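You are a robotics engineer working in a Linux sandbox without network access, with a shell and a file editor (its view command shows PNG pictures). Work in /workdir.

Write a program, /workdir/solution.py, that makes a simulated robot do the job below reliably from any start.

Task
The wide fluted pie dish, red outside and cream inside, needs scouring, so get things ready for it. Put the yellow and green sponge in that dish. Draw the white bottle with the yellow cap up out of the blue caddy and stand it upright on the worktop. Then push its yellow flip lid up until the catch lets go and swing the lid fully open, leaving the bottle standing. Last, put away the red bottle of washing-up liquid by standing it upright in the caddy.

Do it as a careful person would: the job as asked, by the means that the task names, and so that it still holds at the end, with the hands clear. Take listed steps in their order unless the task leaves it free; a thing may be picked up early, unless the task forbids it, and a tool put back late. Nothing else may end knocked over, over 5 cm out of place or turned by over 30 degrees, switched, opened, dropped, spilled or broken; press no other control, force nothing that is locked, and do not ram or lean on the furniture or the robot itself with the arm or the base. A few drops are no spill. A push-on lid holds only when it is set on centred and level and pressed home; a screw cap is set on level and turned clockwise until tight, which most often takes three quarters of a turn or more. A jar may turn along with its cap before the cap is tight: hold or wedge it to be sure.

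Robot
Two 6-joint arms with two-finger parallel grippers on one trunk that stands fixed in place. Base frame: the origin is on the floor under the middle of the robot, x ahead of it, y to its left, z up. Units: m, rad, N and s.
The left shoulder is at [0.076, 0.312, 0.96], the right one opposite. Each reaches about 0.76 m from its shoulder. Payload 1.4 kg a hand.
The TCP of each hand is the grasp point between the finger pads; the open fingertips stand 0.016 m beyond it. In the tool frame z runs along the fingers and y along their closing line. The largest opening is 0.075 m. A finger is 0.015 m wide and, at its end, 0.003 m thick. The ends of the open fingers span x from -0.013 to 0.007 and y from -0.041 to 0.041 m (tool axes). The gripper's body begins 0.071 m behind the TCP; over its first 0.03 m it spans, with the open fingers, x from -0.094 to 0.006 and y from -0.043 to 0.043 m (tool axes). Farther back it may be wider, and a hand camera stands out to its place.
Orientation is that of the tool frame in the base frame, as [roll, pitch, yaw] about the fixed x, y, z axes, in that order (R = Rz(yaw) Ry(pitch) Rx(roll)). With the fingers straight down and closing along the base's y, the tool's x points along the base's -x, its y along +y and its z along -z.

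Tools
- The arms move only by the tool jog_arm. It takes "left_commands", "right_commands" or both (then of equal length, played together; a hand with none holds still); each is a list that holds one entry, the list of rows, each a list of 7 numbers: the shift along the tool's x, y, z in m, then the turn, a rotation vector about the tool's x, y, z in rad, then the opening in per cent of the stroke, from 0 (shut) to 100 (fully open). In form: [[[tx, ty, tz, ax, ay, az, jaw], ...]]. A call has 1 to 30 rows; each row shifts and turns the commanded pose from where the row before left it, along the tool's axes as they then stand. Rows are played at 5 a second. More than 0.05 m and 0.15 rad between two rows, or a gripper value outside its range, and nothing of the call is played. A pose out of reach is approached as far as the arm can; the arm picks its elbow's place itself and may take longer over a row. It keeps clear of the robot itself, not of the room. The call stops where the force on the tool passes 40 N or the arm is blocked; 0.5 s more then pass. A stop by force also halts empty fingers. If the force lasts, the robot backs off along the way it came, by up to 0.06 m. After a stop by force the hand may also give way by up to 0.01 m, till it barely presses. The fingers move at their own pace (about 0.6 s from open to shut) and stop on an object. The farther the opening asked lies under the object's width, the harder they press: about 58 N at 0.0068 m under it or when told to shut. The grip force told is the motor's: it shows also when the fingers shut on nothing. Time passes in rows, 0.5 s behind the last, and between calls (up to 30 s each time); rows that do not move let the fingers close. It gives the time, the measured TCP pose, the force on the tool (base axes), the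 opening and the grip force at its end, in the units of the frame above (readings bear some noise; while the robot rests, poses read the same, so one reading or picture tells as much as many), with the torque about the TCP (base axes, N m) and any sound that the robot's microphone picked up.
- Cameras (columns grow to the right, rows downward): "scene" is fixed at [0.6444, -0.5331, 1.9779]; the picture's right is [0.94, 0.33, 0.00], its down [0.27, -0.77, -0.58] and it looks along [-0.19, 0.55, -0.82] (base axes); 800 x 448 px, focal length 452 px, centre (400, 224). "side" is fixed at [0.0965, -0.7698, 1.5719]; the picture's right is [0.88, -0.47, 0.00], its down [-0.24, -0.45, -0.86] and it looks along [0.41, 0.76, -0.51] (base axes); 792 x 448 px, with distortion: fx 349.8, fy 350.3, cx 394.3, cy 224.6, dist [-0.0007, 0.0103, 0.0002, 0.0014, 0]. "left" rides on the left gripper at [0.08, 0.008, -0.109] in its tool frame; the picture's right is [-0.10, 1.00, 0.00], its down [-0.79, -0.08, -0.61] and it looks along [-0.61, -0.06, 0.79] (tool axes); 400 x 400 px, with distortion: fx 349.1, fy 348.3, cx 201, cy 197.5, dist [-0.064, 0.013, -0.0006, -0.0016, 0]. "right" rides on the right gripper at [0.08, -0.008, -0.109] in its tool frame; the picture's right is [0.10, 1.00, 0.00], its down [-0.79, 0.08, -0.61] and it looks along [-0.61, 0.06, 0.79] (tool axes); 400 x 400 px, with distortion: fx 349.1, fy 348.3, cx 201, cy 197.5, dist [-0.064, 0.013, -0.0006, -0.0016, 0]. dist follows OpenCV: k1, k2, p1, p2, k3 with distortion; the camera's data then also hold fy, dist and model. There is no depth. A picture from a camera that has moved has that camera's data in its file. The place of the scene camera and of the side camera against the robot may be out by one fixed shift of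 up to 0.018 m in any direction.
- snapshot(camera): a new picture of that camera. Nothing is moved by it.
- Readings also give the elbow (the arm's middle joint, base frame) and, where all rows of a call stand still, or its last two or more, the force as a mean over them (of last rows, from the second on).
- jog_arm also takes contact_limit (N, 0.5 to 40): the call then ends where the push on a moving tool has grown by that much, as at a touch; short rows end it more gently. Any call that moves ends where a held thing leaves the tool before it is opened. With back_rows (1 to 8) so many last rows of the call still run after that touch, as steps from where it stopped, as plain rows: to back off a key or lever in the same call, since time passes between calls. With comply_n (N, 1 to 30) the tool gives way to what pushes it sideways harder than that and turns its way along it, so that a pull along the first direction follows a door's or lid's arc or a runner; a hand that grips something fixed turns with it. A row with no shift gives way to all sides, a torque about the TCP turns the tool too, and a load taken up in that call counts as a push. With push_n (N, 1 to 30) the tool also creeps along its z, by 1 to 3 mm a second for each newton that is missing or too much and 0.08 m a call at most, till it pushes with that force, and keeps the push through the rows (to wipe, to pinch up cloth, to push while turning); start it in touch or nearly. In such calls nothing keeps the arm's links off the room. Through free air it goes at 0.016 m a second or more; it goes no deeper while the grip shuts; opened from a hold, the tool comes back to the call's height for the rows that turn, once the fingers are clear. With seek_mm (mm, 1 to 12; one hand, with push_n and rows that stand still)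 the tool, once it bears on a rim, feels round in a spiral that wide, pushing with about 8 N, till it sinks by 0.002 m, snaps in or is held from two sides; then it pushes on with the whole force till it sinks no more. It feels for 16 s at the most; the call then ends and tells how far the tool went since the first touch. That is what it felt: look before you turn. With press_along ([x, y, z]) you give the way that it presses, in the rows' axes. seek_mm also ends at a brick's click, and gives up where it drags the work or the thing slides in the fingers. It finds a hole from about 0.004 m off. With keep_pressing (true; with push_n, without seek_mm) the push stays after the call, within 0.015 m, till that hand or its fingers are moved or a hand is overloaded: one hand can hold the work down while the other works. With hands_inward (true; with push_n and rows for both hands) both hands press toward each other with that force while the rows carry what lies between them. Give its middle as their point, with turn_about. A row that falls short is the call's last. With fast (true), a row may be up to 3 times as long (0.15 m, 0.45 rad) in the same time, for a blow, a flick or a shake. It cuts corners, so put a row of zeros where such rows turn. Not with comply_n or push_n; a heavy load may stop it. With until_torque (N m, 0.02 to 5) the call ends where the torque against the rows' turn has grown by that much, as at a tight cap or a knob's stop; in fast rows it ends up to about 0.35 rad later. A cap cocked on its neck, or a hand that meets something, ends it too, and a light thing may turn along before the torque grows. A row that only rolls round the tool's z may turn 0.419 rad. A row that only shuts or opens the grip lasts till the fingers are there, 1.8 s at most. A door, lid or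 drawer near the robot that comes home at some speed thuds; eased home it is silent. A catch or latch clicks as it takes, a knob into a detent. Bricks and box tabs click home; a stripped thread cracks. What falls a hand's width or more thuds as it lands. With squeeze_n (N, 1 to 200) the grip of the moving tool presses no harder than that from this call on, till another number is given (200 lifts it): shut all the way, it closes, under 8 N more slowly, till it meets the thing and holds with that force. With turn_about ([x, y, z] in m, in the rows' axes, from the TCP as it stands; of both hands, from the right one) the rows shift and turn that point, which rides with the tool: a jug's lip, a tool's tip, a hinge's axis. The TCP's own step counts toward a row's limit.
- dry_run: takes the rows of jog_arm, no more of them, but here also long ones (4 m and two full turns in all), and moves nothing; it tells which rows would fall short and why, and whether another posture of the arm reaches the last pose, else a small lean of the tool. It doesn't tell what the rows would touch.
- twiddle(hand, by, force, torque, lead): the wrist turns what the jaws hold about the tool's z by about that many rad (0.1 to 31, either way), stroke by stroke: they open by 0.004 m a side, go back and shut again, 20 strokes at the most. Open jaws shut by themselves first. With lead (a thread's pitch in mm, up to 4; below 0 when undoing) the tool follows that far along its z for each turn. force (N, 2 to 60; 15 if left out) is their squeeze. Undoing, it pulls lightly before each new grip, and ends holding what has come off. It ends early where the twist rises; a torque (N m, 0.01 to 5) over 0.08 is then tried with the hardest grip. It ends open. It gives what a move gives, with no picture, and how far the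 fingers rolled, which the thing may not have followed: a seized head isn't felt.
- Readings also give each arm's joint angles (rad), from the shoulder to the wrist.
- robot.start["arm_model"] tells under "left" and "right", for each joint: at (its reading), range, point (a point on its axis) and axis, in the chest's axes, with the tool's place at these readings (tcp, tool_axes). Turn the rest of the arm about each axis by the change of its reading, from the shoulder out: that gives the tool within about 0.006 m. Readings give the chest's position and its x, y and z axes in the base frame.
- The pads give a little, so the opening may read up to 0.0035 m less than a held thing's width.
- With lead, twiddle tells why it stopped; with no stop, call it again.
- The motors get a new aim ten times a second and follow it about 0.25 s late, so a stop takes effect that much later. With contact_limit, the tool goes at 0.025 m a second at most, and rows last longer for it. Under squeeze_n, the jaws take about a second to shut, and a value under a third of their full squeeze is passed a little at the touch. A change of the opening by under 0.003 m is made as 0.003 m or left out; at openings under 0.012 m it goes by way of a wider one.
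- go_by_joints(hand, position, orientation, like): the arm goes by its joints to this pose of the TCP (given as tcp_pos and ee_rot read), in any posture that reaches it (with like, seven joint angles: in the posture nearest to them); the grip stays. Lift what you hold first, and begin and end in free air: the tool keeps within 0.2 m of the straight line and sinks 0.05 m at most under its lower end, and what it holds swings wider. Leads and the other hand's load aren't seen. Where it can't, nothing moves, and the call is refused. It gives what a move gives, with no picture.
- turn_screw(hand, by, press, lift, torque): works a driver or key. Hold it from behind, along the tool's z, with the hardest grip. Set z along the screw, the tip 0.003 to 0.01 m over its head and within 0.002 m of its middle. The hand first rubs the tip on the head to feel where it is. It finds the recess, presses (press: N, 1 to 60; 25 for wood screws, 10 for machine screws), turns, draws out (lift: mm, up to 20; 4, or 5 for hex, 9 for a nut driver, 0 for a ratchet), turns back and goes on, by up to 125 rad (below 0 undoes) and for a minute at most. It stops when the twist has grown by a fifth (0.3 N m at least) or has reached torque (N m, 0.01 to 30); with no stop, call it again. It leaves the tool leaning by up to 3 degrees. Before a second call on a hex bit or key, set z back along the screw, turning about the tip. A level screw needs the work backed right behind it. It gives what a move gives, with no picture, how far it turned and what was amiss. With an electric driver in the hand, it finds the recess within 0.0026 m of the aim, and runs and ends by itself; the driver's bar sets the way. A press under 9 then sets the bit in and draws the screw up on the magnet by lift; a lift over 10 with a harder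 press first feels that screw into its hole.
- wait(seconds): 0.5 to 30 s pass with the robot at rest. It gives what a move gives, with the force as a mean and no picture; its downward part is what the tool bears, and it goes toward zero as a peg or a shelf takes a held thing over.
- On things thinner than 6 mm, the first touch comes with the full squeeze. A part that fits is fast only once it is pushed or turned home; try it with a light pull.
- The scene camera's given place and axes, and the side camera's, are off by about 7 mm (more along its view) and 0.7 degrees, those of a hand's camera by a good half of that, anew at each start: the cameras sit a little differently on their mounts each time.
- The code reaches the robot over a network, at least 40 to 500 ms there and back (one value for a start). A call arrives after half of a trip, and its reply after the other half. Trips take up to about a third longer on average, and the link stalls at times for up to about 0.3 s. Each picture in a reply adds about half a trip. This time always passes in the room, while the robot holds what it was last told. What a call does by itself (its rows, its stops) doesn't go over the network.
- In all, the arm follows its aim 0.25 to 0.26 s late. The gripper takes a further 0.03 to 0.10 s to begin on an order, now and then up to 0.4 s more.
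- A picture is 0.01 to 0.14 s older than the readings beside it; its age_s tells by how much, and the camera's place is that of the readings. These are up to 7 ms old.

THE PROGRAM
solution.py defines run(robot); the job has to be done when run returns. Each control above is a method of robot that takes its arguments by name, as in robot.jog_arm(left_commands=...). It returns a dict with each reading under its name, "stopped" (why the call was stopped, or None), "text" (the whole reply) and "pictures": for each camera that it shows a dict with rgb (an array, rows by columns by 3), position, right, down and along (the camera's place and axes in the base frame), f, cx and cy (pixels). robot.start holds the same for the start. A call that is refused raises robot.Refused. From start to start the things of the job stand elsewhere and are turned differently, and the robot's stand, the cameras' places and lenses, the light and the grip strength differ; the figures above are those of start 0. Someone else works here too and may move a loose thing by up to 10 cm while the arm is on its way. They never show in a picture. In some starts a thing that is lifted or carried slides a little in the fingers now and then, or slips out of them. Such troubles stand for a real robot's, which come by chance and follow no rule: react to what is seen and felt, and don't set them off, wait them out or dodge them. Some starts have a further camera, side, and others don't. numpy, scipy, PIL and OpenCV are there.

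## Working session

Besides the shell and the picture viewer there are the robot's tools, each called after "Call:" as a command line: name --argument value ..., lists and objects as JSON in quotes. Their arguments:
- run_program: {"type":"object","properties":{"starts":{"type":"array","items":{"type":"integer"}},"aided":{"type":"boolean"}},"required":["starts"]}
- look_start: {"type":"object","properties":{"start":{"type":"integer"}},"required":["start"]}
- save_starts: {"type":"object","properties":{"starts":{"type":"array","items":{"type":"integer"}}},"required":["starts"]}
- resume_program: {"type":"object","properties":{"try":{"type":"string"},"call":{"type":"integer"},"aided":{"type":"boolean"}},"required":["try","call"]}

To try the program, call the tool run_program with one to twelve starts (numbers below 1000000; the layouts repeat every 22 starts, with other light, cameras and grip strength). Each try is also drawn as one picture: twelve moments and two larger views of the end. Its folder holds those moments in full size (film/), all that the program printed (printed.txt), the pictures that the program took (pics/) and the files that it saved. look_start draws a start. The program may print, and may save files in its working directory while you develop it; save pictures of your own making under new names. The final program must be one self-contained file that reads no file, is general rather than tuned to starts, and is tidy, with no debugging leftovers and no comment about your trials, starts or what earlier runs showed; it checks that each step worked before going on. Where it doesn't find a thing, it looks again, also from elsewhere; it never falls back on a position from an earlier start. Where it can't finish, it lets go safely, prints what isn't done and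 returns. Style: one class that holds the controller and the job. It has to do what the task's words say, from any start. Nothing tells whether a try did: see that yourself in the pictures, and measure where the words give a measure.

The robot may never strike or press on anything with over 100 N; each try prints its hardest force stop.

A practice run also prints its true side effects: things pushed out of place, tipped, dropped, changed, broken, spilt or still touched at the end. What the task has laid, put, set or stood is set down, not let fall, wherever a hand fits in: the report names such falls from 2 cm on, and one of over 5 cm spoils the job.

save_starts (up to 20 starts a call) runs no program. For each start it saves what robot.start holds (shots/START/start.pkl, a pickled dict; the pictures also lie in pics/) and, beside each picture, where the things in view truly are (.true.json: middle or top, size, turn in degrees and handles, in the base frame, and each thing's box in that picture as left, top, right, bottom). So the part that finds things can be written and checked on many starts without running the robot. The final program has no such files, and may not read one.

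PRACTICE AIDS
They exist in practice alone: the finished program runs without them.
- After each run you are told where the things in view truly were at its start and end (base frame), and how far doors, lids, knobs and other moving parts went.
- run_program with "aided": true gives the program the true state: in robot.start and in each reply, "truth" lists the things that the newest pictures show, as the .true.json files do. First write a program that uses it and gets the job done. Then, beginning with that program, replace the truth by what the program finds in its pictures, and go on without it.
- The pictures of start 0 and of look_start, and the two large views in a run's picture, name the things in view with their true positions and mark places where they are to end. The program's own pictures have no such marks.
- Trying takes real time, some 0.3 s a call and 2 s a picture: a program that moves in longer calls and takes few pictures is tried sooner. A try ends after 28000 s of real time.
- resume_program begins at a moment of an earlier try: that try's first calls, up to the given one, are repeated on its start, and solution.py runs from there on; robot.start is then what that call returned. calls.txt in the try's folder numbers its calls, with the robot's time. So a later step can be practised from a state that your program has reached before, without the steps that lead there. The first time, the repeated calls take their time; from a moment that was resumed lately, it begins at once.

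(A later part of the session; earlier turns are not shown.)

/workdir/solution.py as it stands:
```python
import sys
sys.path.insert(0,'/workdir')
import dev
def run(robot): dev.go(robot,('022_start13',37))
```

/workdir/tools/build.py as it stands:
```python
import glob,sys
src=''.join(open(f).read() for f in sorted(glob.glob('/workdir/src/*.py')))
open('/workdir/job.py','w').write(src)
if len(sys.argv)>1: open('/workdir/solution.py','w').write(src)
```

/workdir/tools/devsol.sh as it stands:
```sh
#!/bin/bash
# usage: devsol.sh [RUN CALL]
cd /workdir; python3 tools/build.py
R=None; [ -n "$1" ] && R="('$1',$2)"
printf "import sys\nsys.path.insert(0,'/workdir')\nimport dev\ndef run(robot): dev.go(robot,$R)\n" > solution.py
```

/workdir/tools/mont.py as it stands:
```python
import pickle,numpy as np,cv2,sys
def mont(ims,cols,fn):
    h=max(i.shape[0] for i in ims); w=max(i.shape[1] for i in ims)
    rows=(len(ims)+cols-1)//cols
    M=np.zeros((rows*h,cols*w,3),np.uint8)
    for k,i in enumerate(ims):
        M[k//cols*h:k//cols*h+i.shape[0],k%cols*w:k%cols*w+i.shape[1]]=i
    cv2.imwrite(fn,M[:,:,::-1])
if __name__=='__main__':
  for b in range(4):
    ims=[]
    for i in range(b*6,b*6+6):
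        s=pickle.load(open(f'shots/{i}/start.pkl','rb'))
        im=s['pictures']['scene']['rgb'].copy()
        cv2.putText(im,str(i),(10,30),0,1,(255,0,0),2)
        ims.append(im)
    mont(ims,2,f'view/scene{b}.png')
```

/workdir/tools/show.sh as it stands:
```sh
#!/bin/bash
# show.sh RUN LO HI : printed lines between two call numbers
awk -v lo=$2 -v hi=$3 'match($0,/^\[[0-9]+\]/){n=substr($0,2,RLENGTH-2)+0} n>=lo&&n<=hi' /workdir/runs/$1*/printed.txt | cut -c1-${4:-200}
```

Call:
resume_program --try "022_start13" --call 37 --aided true

```text
start 13: the program ran to its end; ended at 216 s after 84 calls; force stops 0; side effects: none; picture: runs/030_start13/film.png
truly, at the start (base frame, m): sponge middle [0.485, -0.076, 0.939]; pie dish middle [0.698, -0.294, 0.945], turned 81.0 degrees; cream cleaner middle [0.541, 0.107, 1.03], turned -90.0 degrees; main worktop top [0.74, -0.16, 0.923], turned -90.0 degrees; cream cleaner flip lid middle [0.541, 0.107, 1.137], turned to -0.0 degrees (shut 0.0, open 150.0); washing-up liquid middle [0.461, -0.272, 1.035], turned -152.0 degrees; carry caddy middle [0.6, 0.197, 1.028], turned -90.0 degrees; cutlery drawer middle [0.575, 0.399, 0.718], slid to 0.0 (shut 0.0, open 0.42); grey-blue bowl middle [0.55, -0.593, 0.965], turned -90.0 degrees
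truly, at the end (base frame, m): sponge middle [0.696, -0.303, 0.946]; pie dish middle [0.698, -0.294, 0.945], turned 81.0 degrees; cream cleaner middle [0.453, -0.07, 1.026], turned -63.0 degrees; main worktop top [0.74, -0.16, 0.923], turned -90.0 degrees; cream cleaner flip lid middle [0.488, -0.052, 1.137], turned to 150.0 degrees (shut 0.0, open 150.0); washing-up liquid middle [0.537, 0.11, 1.039], turned -95.0 degrees; carry caddy middle [0.6, 0.197, 1.028], turned -90.0 degrees
truly, parts that move: cream cleaner flip lid turns from 0 (shut) to 150 (open) degrees: -0 at the start, -0 to 150 on the way, 150 at the end; cutlery drawer slides from 0 (shut) to 420 (open) mm: 0 at the start, 0 to 0 on the way, 0 at the end; front lid clip turns from 0 (shut) to 90 (open) degrees: 0 at the start, 0 to 0 on the way, 0 at the end; right lid clip turns from 0 (shut) to 90 (open) degrees: 0 at the start, 0 to 0 on the way, 0 at the end; back lid clip turns from 0 (shut) to 90 (open) degrees: 0 at the start, 0 to 0 on the way, 0 at the end; left lid clip turns from 0 (shut) to 90 (open) degrees: 0 at the start, 0 to 0 on the way, 0 at the end
0.696,-0.303,0.930,-164) tilts [('washi', 1)] lid 150.0
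  replan (('red bottle', 'right', 'caddy'),) [-0.683  0.262  0.     0.     0.086 -0.064  0.175  0.     0.429] margin 25 cost 0.72
[106] 194.5 R set_down>travel>swing p=(508,102,1295) hp=25,-2 e=(-3,1,3) 0.4d aim=(-8,-10,57) w=4.4 gap=29.7
  follow off 17 offset (2,3,14)
[107] survey ['red bottle'] unsure ['red bottle'] w(0.451,-0.087,0.923,-62)(-2,-17) r(0.537,0.112,0.923,-113)(14,2) c(0.603,0.180,0.923,-91)(3,-17) d(0.695,-0.311,0.923,-90)(-3,-17) s(0.691,-0.325,0.931,16)(-5,-22)
      TRUE d(0.698,-0.294,0.923,81) c(0.600,0.197,0.923,-90) w(0.453,-0.070,0.923,-63) r(0.523,0.110,1.069,-95) s(0.696,-0.303,0.930,-164) tilts [('washi', 8)] lid 150.0
  replan (('red bottle', 'right', 'caddy'),) [-1.938  0.223  0.     0.     0.076 -0.063  0.175  0.     0.427] margin 26 cost 0.66
[110] 199.0 R set_down>travel>swing p=(517,91,1287) hp=24,-2 e=(6,-4,-5) 1.2d aim=(-13,-9,64) w=4.5 gap=29.7
  follow off 4 offset (3,8,14)
[111] survey [] unsure ['red bottle'] w(0.451,-0.087,0.923,-62)(-2,-17) r(0.542,0.095,0.923,-114)(11,1) c(0.603,0.180,0.923,-91)(3,-17) d(0.695,-0.311,0.923,-90)(-3,-17) s(0.691,-0.325,0.931,16)(-5,-22)
      TRUE d(0.698,-0.294,0.923,81) c(0.600,0.197,0.923,-90) w(0.453,-0.070,0.923,-63) r(0.531,0.094,1.062,-97) s(0.696,-0.303,0.930,-164) tilts [('washi', 6)] lid 150.0
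[112] 200.7 R set_down>settle p=(513,94,1289) hp=25,-2 e=(2,-0,-2) 0.7d aim=(-15,-13,71) w=4.6 gap=29.7
[113] 201.6 R set_down>line p=(521,106,1223) hp=25,3 e=(0,6,-18) 2.2d aim=(-11,-13,82) w=4.6 gap=29.7
[115] 203.3 R set_down>line p=(532,109,1162) hp=26,7 e=(-4,3,-1) 0.7d aim=(2,-1,55) w=4.6 gap=29.7
[116] 205.9 R set_down>line p=(542,112,1147) hp=25,3 e=(-0,3,25) 4.6d aim=(-0,1,6) w=4.6 gap=29.7
[117] 207.9 R set_down>line p=(539,111,1146) hp=26,8 e=(-3,3,-1) 0.7d aim=(1,0,1) w=4.6 gap=29.7
[118] 209.5 R jaws (0.075,) gap=75.1 force=0.2 e=(-3,2,1)
[119] 211.9 R set_down>let_go>line p=(462,70,1160) hp=24,8 e=(1,-1,0) 0.6d aim=(-2,-1,6) w=0.0 gap=75.1
[120] 216.3 R set_down>let_go>park>travel>swing p=(276,-298,1182) hp=0,29 e=(-4,2,2) 0.8d aim=(0,-1,-4) w=0.0 gap=75.1
[121] survey  unsure [] w(0.451,-0.087,0.923,-62)(-2,-17) r(0.537,0.095,0.927,-94)(-0,-15) c(0.603,0.180,0.923,-91)(3,-17) d(0.699,-0.313,0.923,-90)(1,-19) s(0.691,-0.325,0.931,16)(-5,-22)
      TRUE d(0.698,-0.294,0.923,81) c(0.600,0.197,0.923,-90) w(0.453,-0.070,0.923,-63) r(0.537,0.110,0.927,-95) s(0.696,-0.303,0.930,-164) tilts [] lid 150.0
The job is done.
```

```bash
cd /workdir && tools/show.sh 030_start13 37 70 200
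```

```text
[38] survey  unsure [] w(0.543,0.091,0.927,-89)(2,-16) r(0.456,-0.292,0.923,23)(-5,-20) c(0.603,0.181,0.923,-91)(3,-16) d(0.698,-0.313,0.923,-90)(-0,-19) s(0.691,-0.325,0.931,16)(-5,-22)
      TRUE d(0.698,-0.294,0.923,81) c(0.600,0.197,0.923,-90) w(0.541,0.107,0.927,-90) r(0.461,-0.272,0.923,-152) s(0.696,-0.303,0.930,-164) tilts [] lid -0.0
Next: stand the white bottle on the worktop
  plan (('white bottle', 'left', 'worktop'),) [-0.478  0.167  0.     0.     0.44  -0.1    0.     0.    -0.009] margin 21 cost 0.56
[39] 82.5 L pick_up>close_in>travel>swing p=(449,145,1162) hp=-28,10 e=(-0,-3,-4) 0.9d aim=(1,-1,-4) w=0.0 gap=75.1
[40] sight L white bottle (0.533,0.104,0.956,-91) reach 0.06 lean [-1.7 -1.3] sup 0.95  offset (-10,13,29) vs true (-8,-3,29) -1
[41] 85.1 L pick_up>close_in>line p=(494,124,1158) hp=-28,9 e=(-0,-0,-1) 0.2d aim=(2,-1,3) w=0.0 gap=75.1
[42] sight L white bottle (0.532,0.105,0.952,-89) reach 0.025 lean [-1.8 -1.1] sup 0.92  offset (-11,13,25) vs true (-9,-2,25) 1
[43] 87.7 L pick_up>close_in>line p=(532,105,1149) hp=-28,9 e=(-1,1,1) 0.2d aim=(3,-2,2) w=0.0 gap=75.1
[44] 89.3 L jaws (0, 200) gap=39.1 force=50.3 e=(-0,0,2)
[45] 90.2 L pick_up>line p=(532,106,1179) hp=-27,9 e=(-1,2,6) 0.9d aim=(1,-3,67) w=6.5 gap=39.1
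[47] 92.3 L pick_up>line p=(533,105,1297) hp=-27,9 e=(1,1,-1) 0.2d aim=(-8,1,63) w=5.8 gap=39.1
[48] survey [] unsure ['white bottle'] w(0.544,0.092,0.923,-89)(2,-14) r(0.456,-0.292,0.923,23)(-5,-20) c(0.603,0.181,0.923,-91)(3,-16) d(0.698,-0.313,0.923,-90)(-0,-19) s(0.691,-0.325,0.931,16)(-5,-2
      TRUE d(0.698,-0.294,0.923,81) c(0.600,0.197,0.923,-90) w(0.542,0.106,1.068,-90) r(0.461,-0.272,0.923,-152) s(0.696,-0.303,0.930,-164) tilts [('cream', 1)] lid 0.3
  replan (('white bottle', 'left', 'worktop'),) [ 1.886  0.258  0.     0.     0.44  -0.1    0.     0.    -0.007] margin 30 cost 0.37
[53] 99.1 L set_down>travel>swing p=(429,-89,1185) hp=-1,10 e=(-1,-2,-4) 1.2d aim=(1,4,41) w=6.1 gap=39.1
[54] survey [] unsure ['white bottle'] w(0.436,-0.103,0.923,-63)(-8,-23) r(0.456,-0.292,0.923,23)(-5,-20) c(0.603,0.181,0.923,-91)(3,-16) d(0.698,-0.313,0.923,-90)(-0,-19) s(0.691,-0.325,0.931,16)(-5,
      TRUE d(0.698,-0.294,0.923,81) c(0.600,0.197,0.923,-90) w(0.444,-0.080,0.958,-64) r(0.461,-0.272,0.923,-152) s(0.696,-0.303,0.930,-164) tilts [('cream', 6)] lid 0.1
[55] 100.7 L set_down>settle p=(430,-89,1188) hp=-1,10 e=(0,-2,-2) 0.6d aim=(-0,6,50) w=6.1 gap=39.1
[56] 101.6 L set_down>line p=(431,-91,1162) hp=-1,10 e=(1,-4,-13) 1.2d aim=(-3,11,61) w=6.1 gap=39.1
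[57] 102.5 L set_down>line p=(430,-90,1150) hp=-1,9 e=(1,-3,-2) 0.4d aim=(-1,9,50) w=6.1 gap=39.1
[58] 104.3 L set_down>line p=(431,-86,1146) hp=0,8 e=(1,1,17) 3.0d aim=(-1,2,13) w=6.1 gap=39.1
[59] 105.9 L set_down>line p=(434,-88,1146) hp=-0,9 e=(4,-2,-1) 1.0d aim=(-0,2,1) w=6.1 gap=39.1
[60] 107.3 L jaws (0.075,) gap=75.1 force=0.1 e=(3,-0,-1)
[61] 109.7 L set_down>let_go>line p=(342,-87,1164) hp=-0,9 e=(0,-1,2) 0.8d aim=(-2,4,7) w=0.0 gap=75.1
[62] 113.7 L set_down>let_go>park>travel>swing p=(277,302,1181) hp=0,29 e=(-3,2,1) 0.6d aim=(-1,-1,-3) w=0.0 gap=75.1
[63] survey  unsure [] w(0.450,-0.088,0.923,-62)(-2,-18) r(0.456,-0.293,0.923,21)(-5,-21) c(0.603,0.180,0.923,-91)(3,-17) d(0.700,-0.316,0.923,-90)(2,-22) s(0.691,-0.325,0.931,16)(-5,-22)
      TRUE d(0.698,-0.294,0.923,81) c(0.600,0.197,0.923,-90) w(0.452,-0.070,0.923,-63) r(0.461,-0.272,0.923,-152) s(0.696,-0.303,0.930,-164) tilts [] lid -0.0
Next: open the flip lid
  lid choice [0.13  0.04  0.235] margin 21
[64] 119.0 L open_lid>close_in>travel>swing p=(378,43,1084) hp=-62,2 e=(1,-0,1) 0.4d aim=(1,-1,-5) w=0.0 gap=75.1
[65] sight L white bottle (0.440,-0.072,0.955,-62) reach 0.06 lean [ 0.2 -0.8] sup 0.76  offset (-10,16,32) vs true (-12,-2,32) 1
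[66] 121.4 L open_lid>close_in>line p=(404,-0,1093) hp=-62,2 e=(3,-1,4) 1.0d aim=(2,-0,-2) w=0.0 gap=75.1
[67] sight L white bottle (0.439,-0.072,0.952,-62) reach 0.025 lean [-2.1 -1.8] sup 0.77  offset (-11,16,29) vs true (-13,-2,29) 1
[68] 124.4 L open_lid>close_in>line p=(436,-66,1082) hp=-62,2 e=(-0,-1,-0) 0.4d aim=(2,-1,-1) w=0.0 gap=75.1
[69] 125.8 L jaws (0, 200) gap=45.0 force=51.2 e=(0,-0,1)
[70] 127.4 R jaws (0,) gap=0.0 force=36.4 e=(-3,-0,-2)
```

```bash
cd /workdir && python3 tools/build.py x && wc -l solution.py
```

```text
1296 solution.py
```

Call:
run_program --starts '[12,16]'

```text
start 12: the program ran to its end; ended at 211 s after 121 calls; force stops 0; side effects: none; picture: runs/031_start12/film.png
truly, at the start (base frame, m): sponge middle [0.441, -0.105, 0.939]; pie dish middle [0.652, -0.14, 0.945], turned -174.0 degrees; cream cleaner middle [0.505, 0.15, 1.03], turned -90.0 degrees; main worktop top [0.74, -0.16, 0.923], turned -90.0 degrees; cream cleaner flip lid middle [0.505, 0.15, 1.137], turned to -0.0 degrees (shut 0.0, open 150.0); washing-up liquid middle [0.454, -0.269, 1.035], turned 164.0 degrees; carry caddy middle [0.564, 0.24, 1.028], turned -90.0 degrees; grey-blue bowl middle [0.514, -0.55, 0.965], turned -90.0 degrees
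truly, at the end (base frame, m): sponge middle [0.646, -0.137, 0.946]; pie dish middle [0.652, -0.14, 0.945], turned -174.0 degrees; cream cleaner middle [0.437, -0.046, 1.026], turned -50.0 degrees; main worktop top [0.74, -0.16, 0.923], turned -90.0 degrees; cream cleaner flip lid middle [0.468, -0.021, 1.137], turned to 150.0 degrees (shut 0.0, open 150.0); washing-up liquid middle [0.506, 0.144, 1.039], turned -136.0 degrees; carry caddy middle [0.566, 0.241, 1.028], turned -90.0 degrees; grey-blue bowl middle [0.514, -0.55, 0.965], turned -90.0 degrees
truly, parts that move: cream cleaner flip lid turns from 0 (shut) to 150 (open) degrees: -0 at the start, -0 to 150 on the way, 150 at the end; cutlery drawer slides from 0 (shut) to 420 (open) mm: 0 at the start, 0 to 0 on the way, 0 at the end; front lid clip turns from 0 (shut) to 90 (open) degrees: 0 at the start, 0 to 0 on the way, 0 at the end; right lid clip turns from 0 (shut) to 90 (open) degrees: 0 at the start, 0 to 0 on the way, 0 at the end; left lid clip turns from 0 (shut) to 90 (open) degrees: 0 at the start, 0 to 0 on the way, 0 at the end; back lid clip turns from 0 (shut) to 90 (open) degrees: 0 at the start, 0 to 0 on the way, 0 at the end
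Next: put the sponge in the dish
Next: stand the white bottle on the worktop
Next: open the flip lid
Next: stand the red bottle in the caddy
Trouble: the red bottle is not where it was expected
Next: stand the red bottle in the caddy
The job is done.

start 16: the program ran to its end; ended at 255 s after 107 calls; force stops 0; side effects: none; picture: runs/031_start16/film.png
truly, at the start (base frame, m): sponge middle [0.441, -0.124, 0.939]; pie dish middle [0.665, -0.251, 0.945], turned 7.0 degrees; cream cleaner middle [0.508, 0.05, 1.03], turned -90.0 degrees; main worktop top [0.74, -0.26, 0.923], turned -90.0 degrees; cream cleaner flip lid middle [0.508, 0.05, 1.137], turned to -0.0 degrees (shut 0.0, open 150.0); washing-up liquid middle [0.48, -0.261, 1.035], turned -78.0 degrees; carry caddy middle [0.567, 0.14, 1.028], turned -90.0 degrees; cutlery drawer middle [0.575, 0.299, 0.718], slid to 0.0 (shut 0.0, open 0.42); grey-blue bowl middle [0.517, -0.65, 0.965], turned -90.0 degrees; left crockery cupboard door middle [0.409, -0.276, 0.462], turned to 0.0 degrees (shut 0.0, open 100.0)
truly, at the end (base frame, m): sponge middle [0.477, -0.104, 0.956]; pie dish middle [0.665, -0.251, 0.945], turned 7.0 degrees; cream cleaner middle [0.508, 0.05, 1.03], turned -90.0 degrees; main worktop top [0.74, -0.26, 0.923], turned -90.0 degrees; cream cleaner flip lid middle [0.508, 0.05, 1.137], turned to -0.0 degrees (shut 0.0, open 150.0); washing-up liquid middle [0.47, -0.302, 1.035], turned -52.0 degrees; carry caddy middle [0.567, 0.14, 1.028], turned -90.0 degrees
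truly, parts that move: cream cleaner flip lid turns from 0 (shut) to 150 (open) degrees: -0 at the start, -0 to -0 on the way, -0 at the end; cutlery drawer slides from 0 (shut) to 420 (open) mm: 0 at the start, 0 to 0 on the way, 0 at the end; left crockery cupboard door turns from 0 (shut) to 100 (open) degrees: 0 at the start, 0 to 0 on the way, 0 at the end; front lid clip turns from 0 (shut) to 90 (open) degrees: 0 at the start, 0 to 0 on the way, 0 at the end
Next: put the sponge in the dish
Trouble: the right hand has missed the sponge
Next: put the sponge in the dish
Trouble: the right hand has missed the sponge
Next: put the sponge in the dish
Next: put the sponge in the dish
Trouble: the sponge is not where it was expected
Next: put the sponge in the dish
Trouble: the sponge is not where it was expected
Next: put the sponge in the dish
Trouble: the sponge is not where it was expected
Next: put the sponge in the dish
Trouble: the right camera does not show the sponge where it should be
Next: put the sponge in the dish
Trouble: there is no room to move the sponge
Next: put the sponge in the dish
Trouble: there is no room to move the sponge
Next: put the sponge in the dish
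Trouble: there is no room to move the sponge
Next: put the sponge in the dish
Trouble: there is no room to move the sponge
Not done: put the sponge in the dish; stand the white bottle on the worktop; open the flip lid; stand the red bottle in the caddy
```

View /workdir/runs/031_start16/film.png

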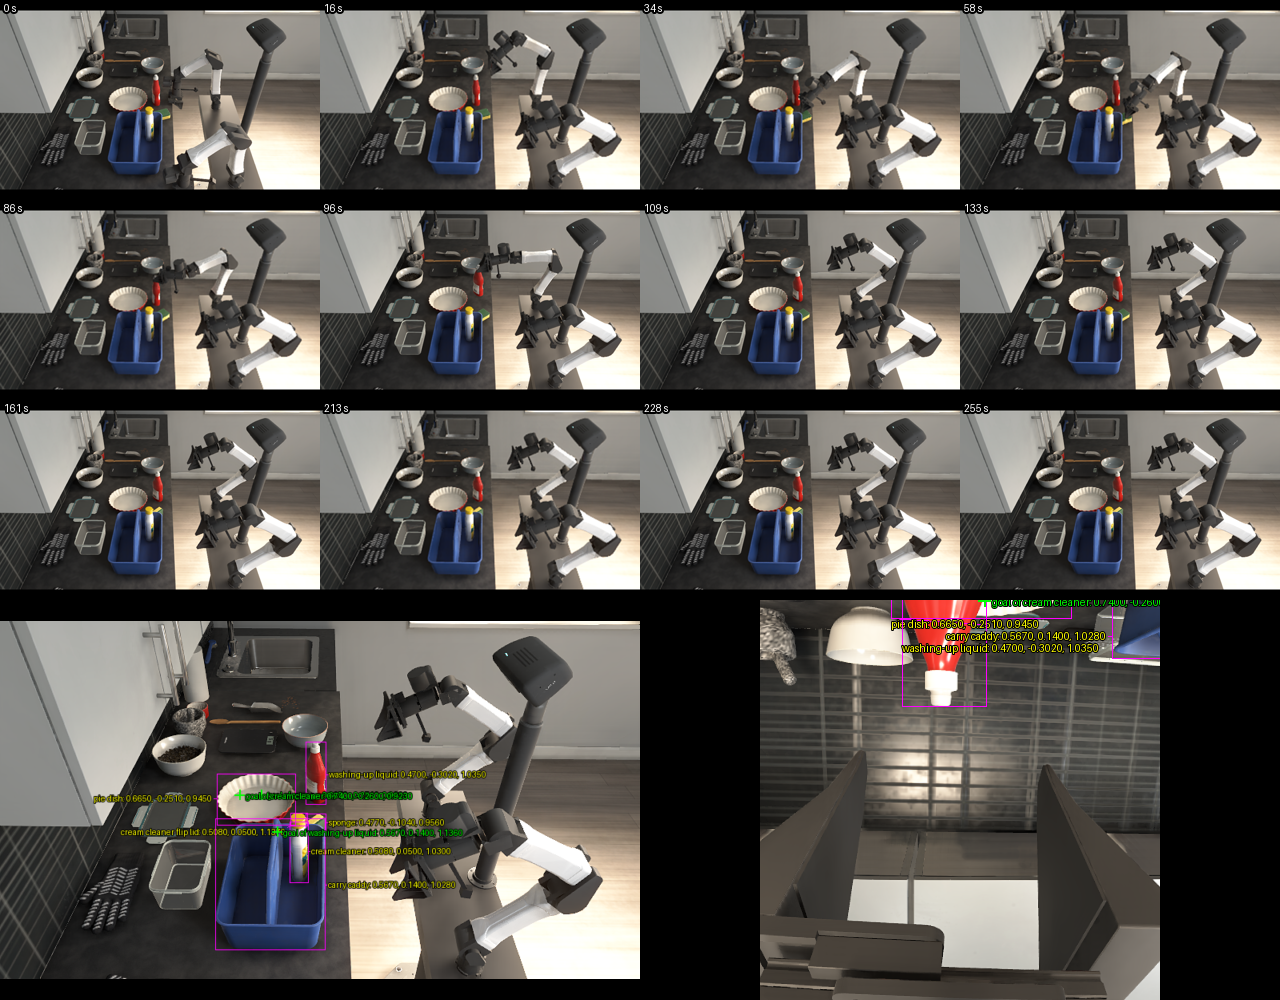

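```bash
cd /workdir && ls runs/031_start16/pics | head -40; cat tools/pics.py; cat tools/sights.py; cat tools/replay.py; head -30 runs/031_start16/calls.txt
```

```text
000_left.json
000_left.png
000_right.json
000_right.png
000_scene.json
000_scene.png
000_side.json
000_side.png
007_scene.json
007_scene.png
009_right.json
009_right.png
012_scene.json
012_scene.png
014_right.json
014_right.png
017_right.json
017_right.png
026_scene.json
026_scene.png
028_right.json
028_right.png
031_right.json
031_right.png
033_right.json
033_right.png
042_scene.json
042_scene.png
045_right.json
045_right.png
047_right.json
047_right.png
053_scene.json
053_scene.png
058_scene.json
058_scene.png
060_scene.json
060_scene.png
070_scene.json
070_scene.png
import sys,glob,cv2,numpy as np
sys.path.insert(0,'tools')
from mont import mont
run=sys.argv[1]; pat=sys.argv[2].split(','); cols=int(sys.argv[3]); sc=float(sys.argv[4]) if len(sys.argv)>4 else 1
lo,hi=(map(int,sys.argv[5].split('-')) if len(sys.argv)>5 else (1,9999))
fs=sorted(f for p in pat for f in glob.glob(f'runs/{run}*/pics/*_{p}.png'))
ims=[]
for f in fs:
    n=int(f.split('/')[-1].split('_')[0])
    if not lo<=n<=hi: continue
    im=cv2.resize(cv2.imread(f)[:,:,::-1],None,fx=sc,fy=sc,interpolation=cv2.INTER_CUBIC if sc>1 else cv2.INTER_AREA).copy()
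    cv2.putText(im,f.split('/')[-1][:-4],(5,18),0,0.55,(255,0,255),2); ims.append(im)
mont(ims,cols,'view/p.png'); print(len(ims))
"""sights.py RUN [lo hi]: redo all hand sightings of a dev run (from the stored state) and draw them"""
from replay import *
run=sys.argv[1]; lo,hi=(int(sys.argv[2]),int(sys.argv[3])) if len(sys.argv)>3 else (0,9999)
txt=open(glob.glob(f'/workdir/runs/{run}*')[0]+'/printed.txt').read(); ims=[]
what={int(a):(b,r) for a,b,r in re.findall(r'\[(\d+)\] sight \w (white bottle|red bottle|sponge|caddy|dish)(.*)',txt)}
for c,cam,j,T,lid in shots(run):
    if c not in what or not lo<=c<=hi: continue
    n,old=what[c]; v=j.hand_view(cam); th=THINGS[n]; g=j.known(cam,n); t=T.get(n,g); anyl=n[0]=='w' and (j.lid_pushes>0 or (lid or 0)>1)
    reach=float((re.findall(r'reach ([0-9.]+)',old) or [0.04])[0])
    t0=time.time(); s,sup=locate(v,[white_bottle(a) for a in LID_ANGLES] if anyl else [th.shape],th.height,g,th.yaws if n=='sponge' and reach>0.03 else np.array([0]),reach)
    a=lid_angle(v,s) if anyl else 0; shape=white_bottle(a) if n[0]=='w' else th.shape
    print(c,cam,n,mm((s-t)[:3]),np.degrees(np.r_[wrap(s[3]-t[3],np.pi),s[4:]]).round(1),f'{sup:.2f}',f'lid {a/DEG:.0f}/{lid}' if anyl else '','| was',*re.findall(r'lean.*sup \S+|vs true.*',old),flush=True)
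    im=draw(v,[(raised(shape,th.height),s+np.r_[0,0,th.height,0,0,0])],1); cv2.putText(im,str(c),(5,390),0,0.7,(255,0,255),2); ims.append(im)
mont(ims,4,'/workdir/view/p.png')
"""iterate over the snapshots of a dev run: yields (call, camera, Job with the state just before, truth states, lid)"""
from dims import *
import copy,job,re,os
KEY=dict(white='white bottle',red='red bottle')
def mm(v): return '('+','.join(f'{x*1e3:.0f}' for x in v)+')'
class R:
    class Refused(Exception): pass
def shots(run):
    d=glob.glob(f'/workdir/runs/{run}*')[0]; S=pickle.load(open(d+'/states.pkl','rb')); L=pickle.load(open(d+'/log.pkl','rb'))
    files=sorted(f for f in glob.glob(d+'/pics/*.png') if not os.path.basename(f).startswith('000'))
    calls=[int(l.split()[0]) for l in open(d+'/calls.txt') if 'snapshot' in l]
    first=min(S); calls=[c for c in calls if c>first]; files=files[-len(calls):]
    truth={}; reps=dict(L); done=-1
    for c,f in zip(calls,files):
        for n,rep in L:
            if n<=c and rep.get('truth'):
                t=rep['truth']
                for x in (t['things'] if isinstance(t,dict) else t): truth[x['name']]=x
        T={KEY.get(k,k):v for k,v in states(list(truth.values())).items()}
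        k=max(n for n in S if n<c); old=copy.deepcopy(S[k]); r=R(); r.start=old['reading']; j=Job(r)
        arms=old.pop('arms')
        for h in arms: j.arms[h].__dict__.update(arms[h].__dict__)
        j.__dict__.update(old)
        p=json.load(open(f[:-4]+'.json')); p['rgb']=cv2.imread(f)[:,:,::-1].copy(); j.picture=lambda c,p=p:p
        yield c,f[:-4].split('_')[-1],j,T,truth.get('cream cleaner flip lid',{}).get('now')
1 2.6 s jog_arm
2 5.5 s jog_arm
3 7.9 s jog_arm
4 10.8 s jog_arm
5 11.1 s snapshot
6 16.1 s jog_arm
7 16.3 s snapshot
8 19.4 s jog_arm
9 19.5 s snapshot
10 23.5 s jog_arm
11 23.7 s snapshot
12 25.9 s jog_arm
13 26.0 s snapshot
14 28.1 s jog_arm
15 34.2 s jog_arm
16 36.0 s jog_arm
17 38.5 s jog_arm
18 40.8 s jog_arm
19 42.0 s jog_arm
20 42.2 s snapshot
21 45.7 s jog_arm
22 45.9 s snapshot
23 48.2 s jog_arm
24 48.4 s snapshot
25 49.8 s jog_arm
26 49.9 s snapshot
27 51.9 s jog_arm
28 58.0 s jog_arm
29 59.6 s jog_arm
30 62.1 s jog_arm
```

```bash
cd /workdir && python3 tools/pics.py 031_start16 left,right 3 1 1-50
```

```text
8
```

View /workdir/view/p.png

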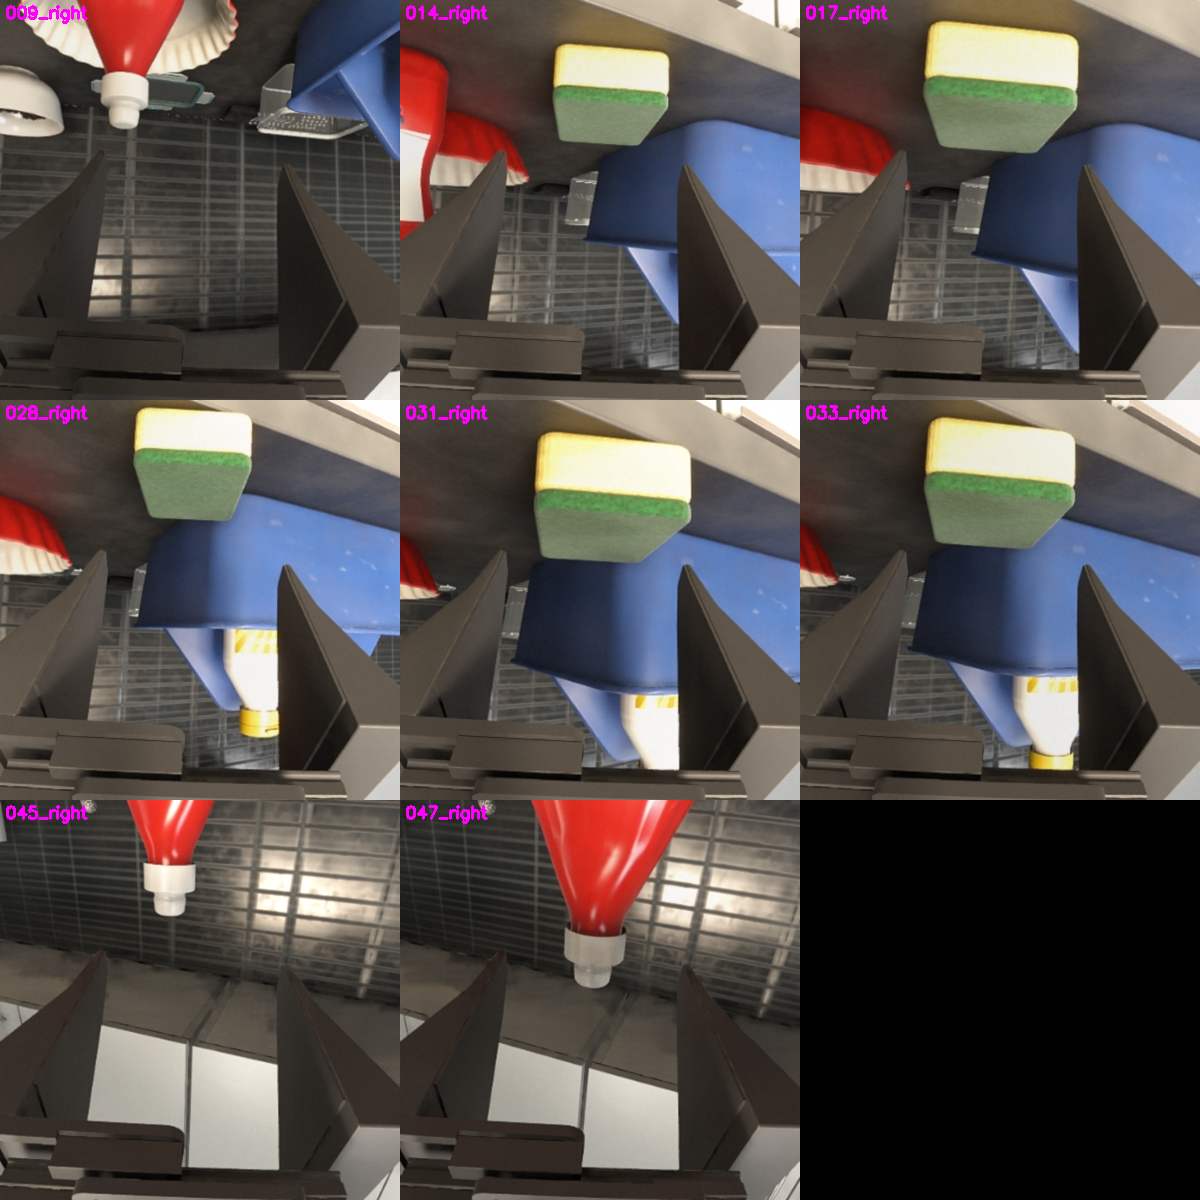

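```bash
cd /workdir && tools/devsol.sh && sed -i 's/^LIMIT=5/LIMIT=2/' dev.py
```

```text
(no output)
```

Call:
run_program --starts '[16]' --aided true

```text
start 16: the program ran to its end; ended at 292 s after 158 calls; force stops 0; side effects: none; picture: runs/032_start16/film.png
truly, at the start (base frame, m): sponge middle [0.441, -0.124, 0.939]; pie dish middle [0.665, -0.251, 0.945], turned 7.0 degrees; cream cleaner middle [0.508, 0.05, 1.03], turned -90.0 degrees; main worktop top [0.74, -0.26, 0.923], turned -90.0 degrees; cream cleaner flip lid middle [0.508, 0.05, 1.137], turned to -0.0 degrees (shut 0.0, open 150.0); washing-up liquid middle [0.48, -0.261, 1.035], turned -78.0 degrees; carry caddy middle [0.567, 0.14, 1.028], turned -90.0 degrees; cutlery drawer middle [0.575, 0.299, 0.718], slid to 0.0 (shut 0.0, open 0.42); grey-blue bowl middle [0.517, -0.65, 0.965], turned -90.0 degrees; left crockery cupboard door middle [0.409, -0.276, 0.462], turned to 0.0 degrees (shut 0.0, open 100.0)
truly, at the end (base frame, m): sponge middle [0.65, -0.244, 0.946]; pie dish middle [0.665, -0.251, 0.945], turned 7.0 degrees; cream cleaner middle [0.43, -0.162, 1.026], turned -57.0 degrees; main worktop top [0.74, -0.26, 0.923], turned -90.0 degrees; cream cleaner flip lid middle [0.463, -0.141, 1.137], turned to 150.0 degrees (shut 0.0, open 150.0); washing-up liquid middle [0.506, 0.013, 1.039], turned -25.0 degrees; carry caddy middle [0.567, 0.14, 1.028], turned -90.0 degrees
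truly, parts that move: cream cleaner flip lid turns from 0 (shut) to 150 (open) degrees: -0 at the start, -0 to 150 on the way, 150 at the end; cutlery drawer slides from 0 (shut) to 420 (open) mm: 0 at the start, 0 to 0 on the way, 0 at the end; left crockery cupboard door turns from 0 (shut) to 100 (open) degrees: 0 at the start, 0 to 0 on the way, 0 at the end; front lid clip turns from 0 (shut) to 90 (open) degrees: 0 at the start, 0 to 0 on the way, 0 at the end; right lid clip turns from 0 (shut) to 90 (open) degrees: 0 at the start, 0 to 0 on the way, 0 at the end; left lid clip turns from 0 (shut) to 90 (open) degrees: 0 at the start, 0 to 0 on the way, 0 at the end; back lid clip turns from 0 (shut) to 90 (open) degrees: 0 at the start, 0 to 0 on the way, 0 at the end
up>close_in>line p=(462,-332,1107) hp=22,11 e=(-2,-0,0) 0.1d aim=(5,-0,3) w=0.0 gap=75.0
[138] 265.3 R jaws (0, 200) gap=30.0 force=58.4 e=(-1,0,1)
[139] 266.2 R pick_up>line p=(463,-332,1130) hp=22,12 e=(-1,0,-1) 0.5d aim=(6,0,39) w=5.0 gap=30.0
[140] 267.2 R pick_up>line p=(464,-331,1152) hp=22,11 e=(0,1,1) 0.2d aim=(4,2,39) w=5.3 gap=30.0
  follow off 1 offset (5,-44,-12)
[141] survey [] unsure ['red bottle'] w(0.438,-0.126,0.923,-59)(8,36) r(0.460,-0.287,0.923,166)(9,46) c(0.572,0.163,0.923,-90)(5,23) d(0.671,-0.212,0.923,-90)(6,39) s(0.655,-0.205,0.931,179)(5,39)
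      TRUE d(0.665,-0.251,0.923,7) c(0.567,0.140,0.923,-90) w(0.430,-0.162,0.923,-57) r(0.451,-0.333,0.967,-13) s(0.650,-0.244,0.930,170) tilts [('washi', 1)] lid 150.0
  replan (('red bottle', 'right', 'caddy'),) [-0.302  0.115  0.     0.     0.117 -0.063  0.026  0.     0.159] margin 23 cost 0.65
[148] 275.9 R set_down>travel>swing p=(507,6,1258) hp=10,11 e=(-3,5,-4) 1.3d aim=(-0,-9,51) w=5.7 gap=30.0
  follow off 4 offset (7,-48,-12)
[149] survey [] unsure ['red bottle'] w(0.438,-0.126,0.923,-59)(8,36) r(0.501,0.054,0.923,153)(5,40) c(0.572,0.163,0.923,-90)(5,23) d(0.671,-0.212,0.923,-90)(6,39) s(0.655,-0.205,0.931,179)(5,39)
      TRUE d(0.665,-0.251,0.923,7) c(0.567,0.140,0.923,-90) w(0.430,-0.162,0.923,-57) r(0.496,0.014,1.066,-24) s(0.650,-0.244,0.930,170) tilts [('washi', 2)] lid 150.0
[150] 277.5 R set_down>settle p=(512,1,1261) hp=8,9 e=(3,-1,-1) 0.7d aim=(-5,-9,56) w=5.3 gap=30.0
[151] 278.6 R set_down>line p=(514,4,1207) hp=9,11 e=(3,2,-4) 0.5d aim=(-5,-8,64) w=5.3 gap=30.0
[152] 279.7 R set_down>line p=(515,3,1134) hp=9,11 e=(2,1,-1) 0.5d aim=(1,-2,63) w=5.3 gap=30.0
[153] 282.2 R set_down>line p=(519,3,1116) hp=9,8 e=(4,1,21) 3.5d aim=(1,1,11) w=5.3 gap=30.0
[154] 284.1 R set_down>line p=(515,3,1116) hp=9,11 e=(0,1,0) 0.4d aim=(-0,-2,4) w=5.3 gap=30.0
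[155] 285.7 R jaws (0.075,) gap=74.7 force=0.0 e=(1,0,-0)
[156] 288.2 R set_down>let_go>line p=(430,-12,1135) hp=9,11 e=(2,-0,2) 0.4d aim=(-3,-2,-1) w=0.0 gap=74.7
[157] 292.0 R set_down>let_go>park>travel>swing p=(279,-300,1183) hp=-0,29 e=(-1,-0,3) 0.9d aim=(-2,0,-5) w=0.0 gap=74.7
[158] survey  unsure [] w(0.438,-0.125,0.923,-59)(8,37) r(0.509,0.045,0.927,304)(3,32) c(0.572,0.163,0.923,-90)(5,23) d(0.671,-0.213,0.923,-90)(6,38) s(0.655,-0.205,0.931,179)(5,39)
      TRUE d(0.665,-0.251,0.923,7) c(0.567,0.140,0.923,-90) w(0.430,-0.162,0.923,-57) r(0.506,0.013,0.927,-25) s(0.650,-0.244,0.930,170) tilts [] lid 150.0
The job is done.
```

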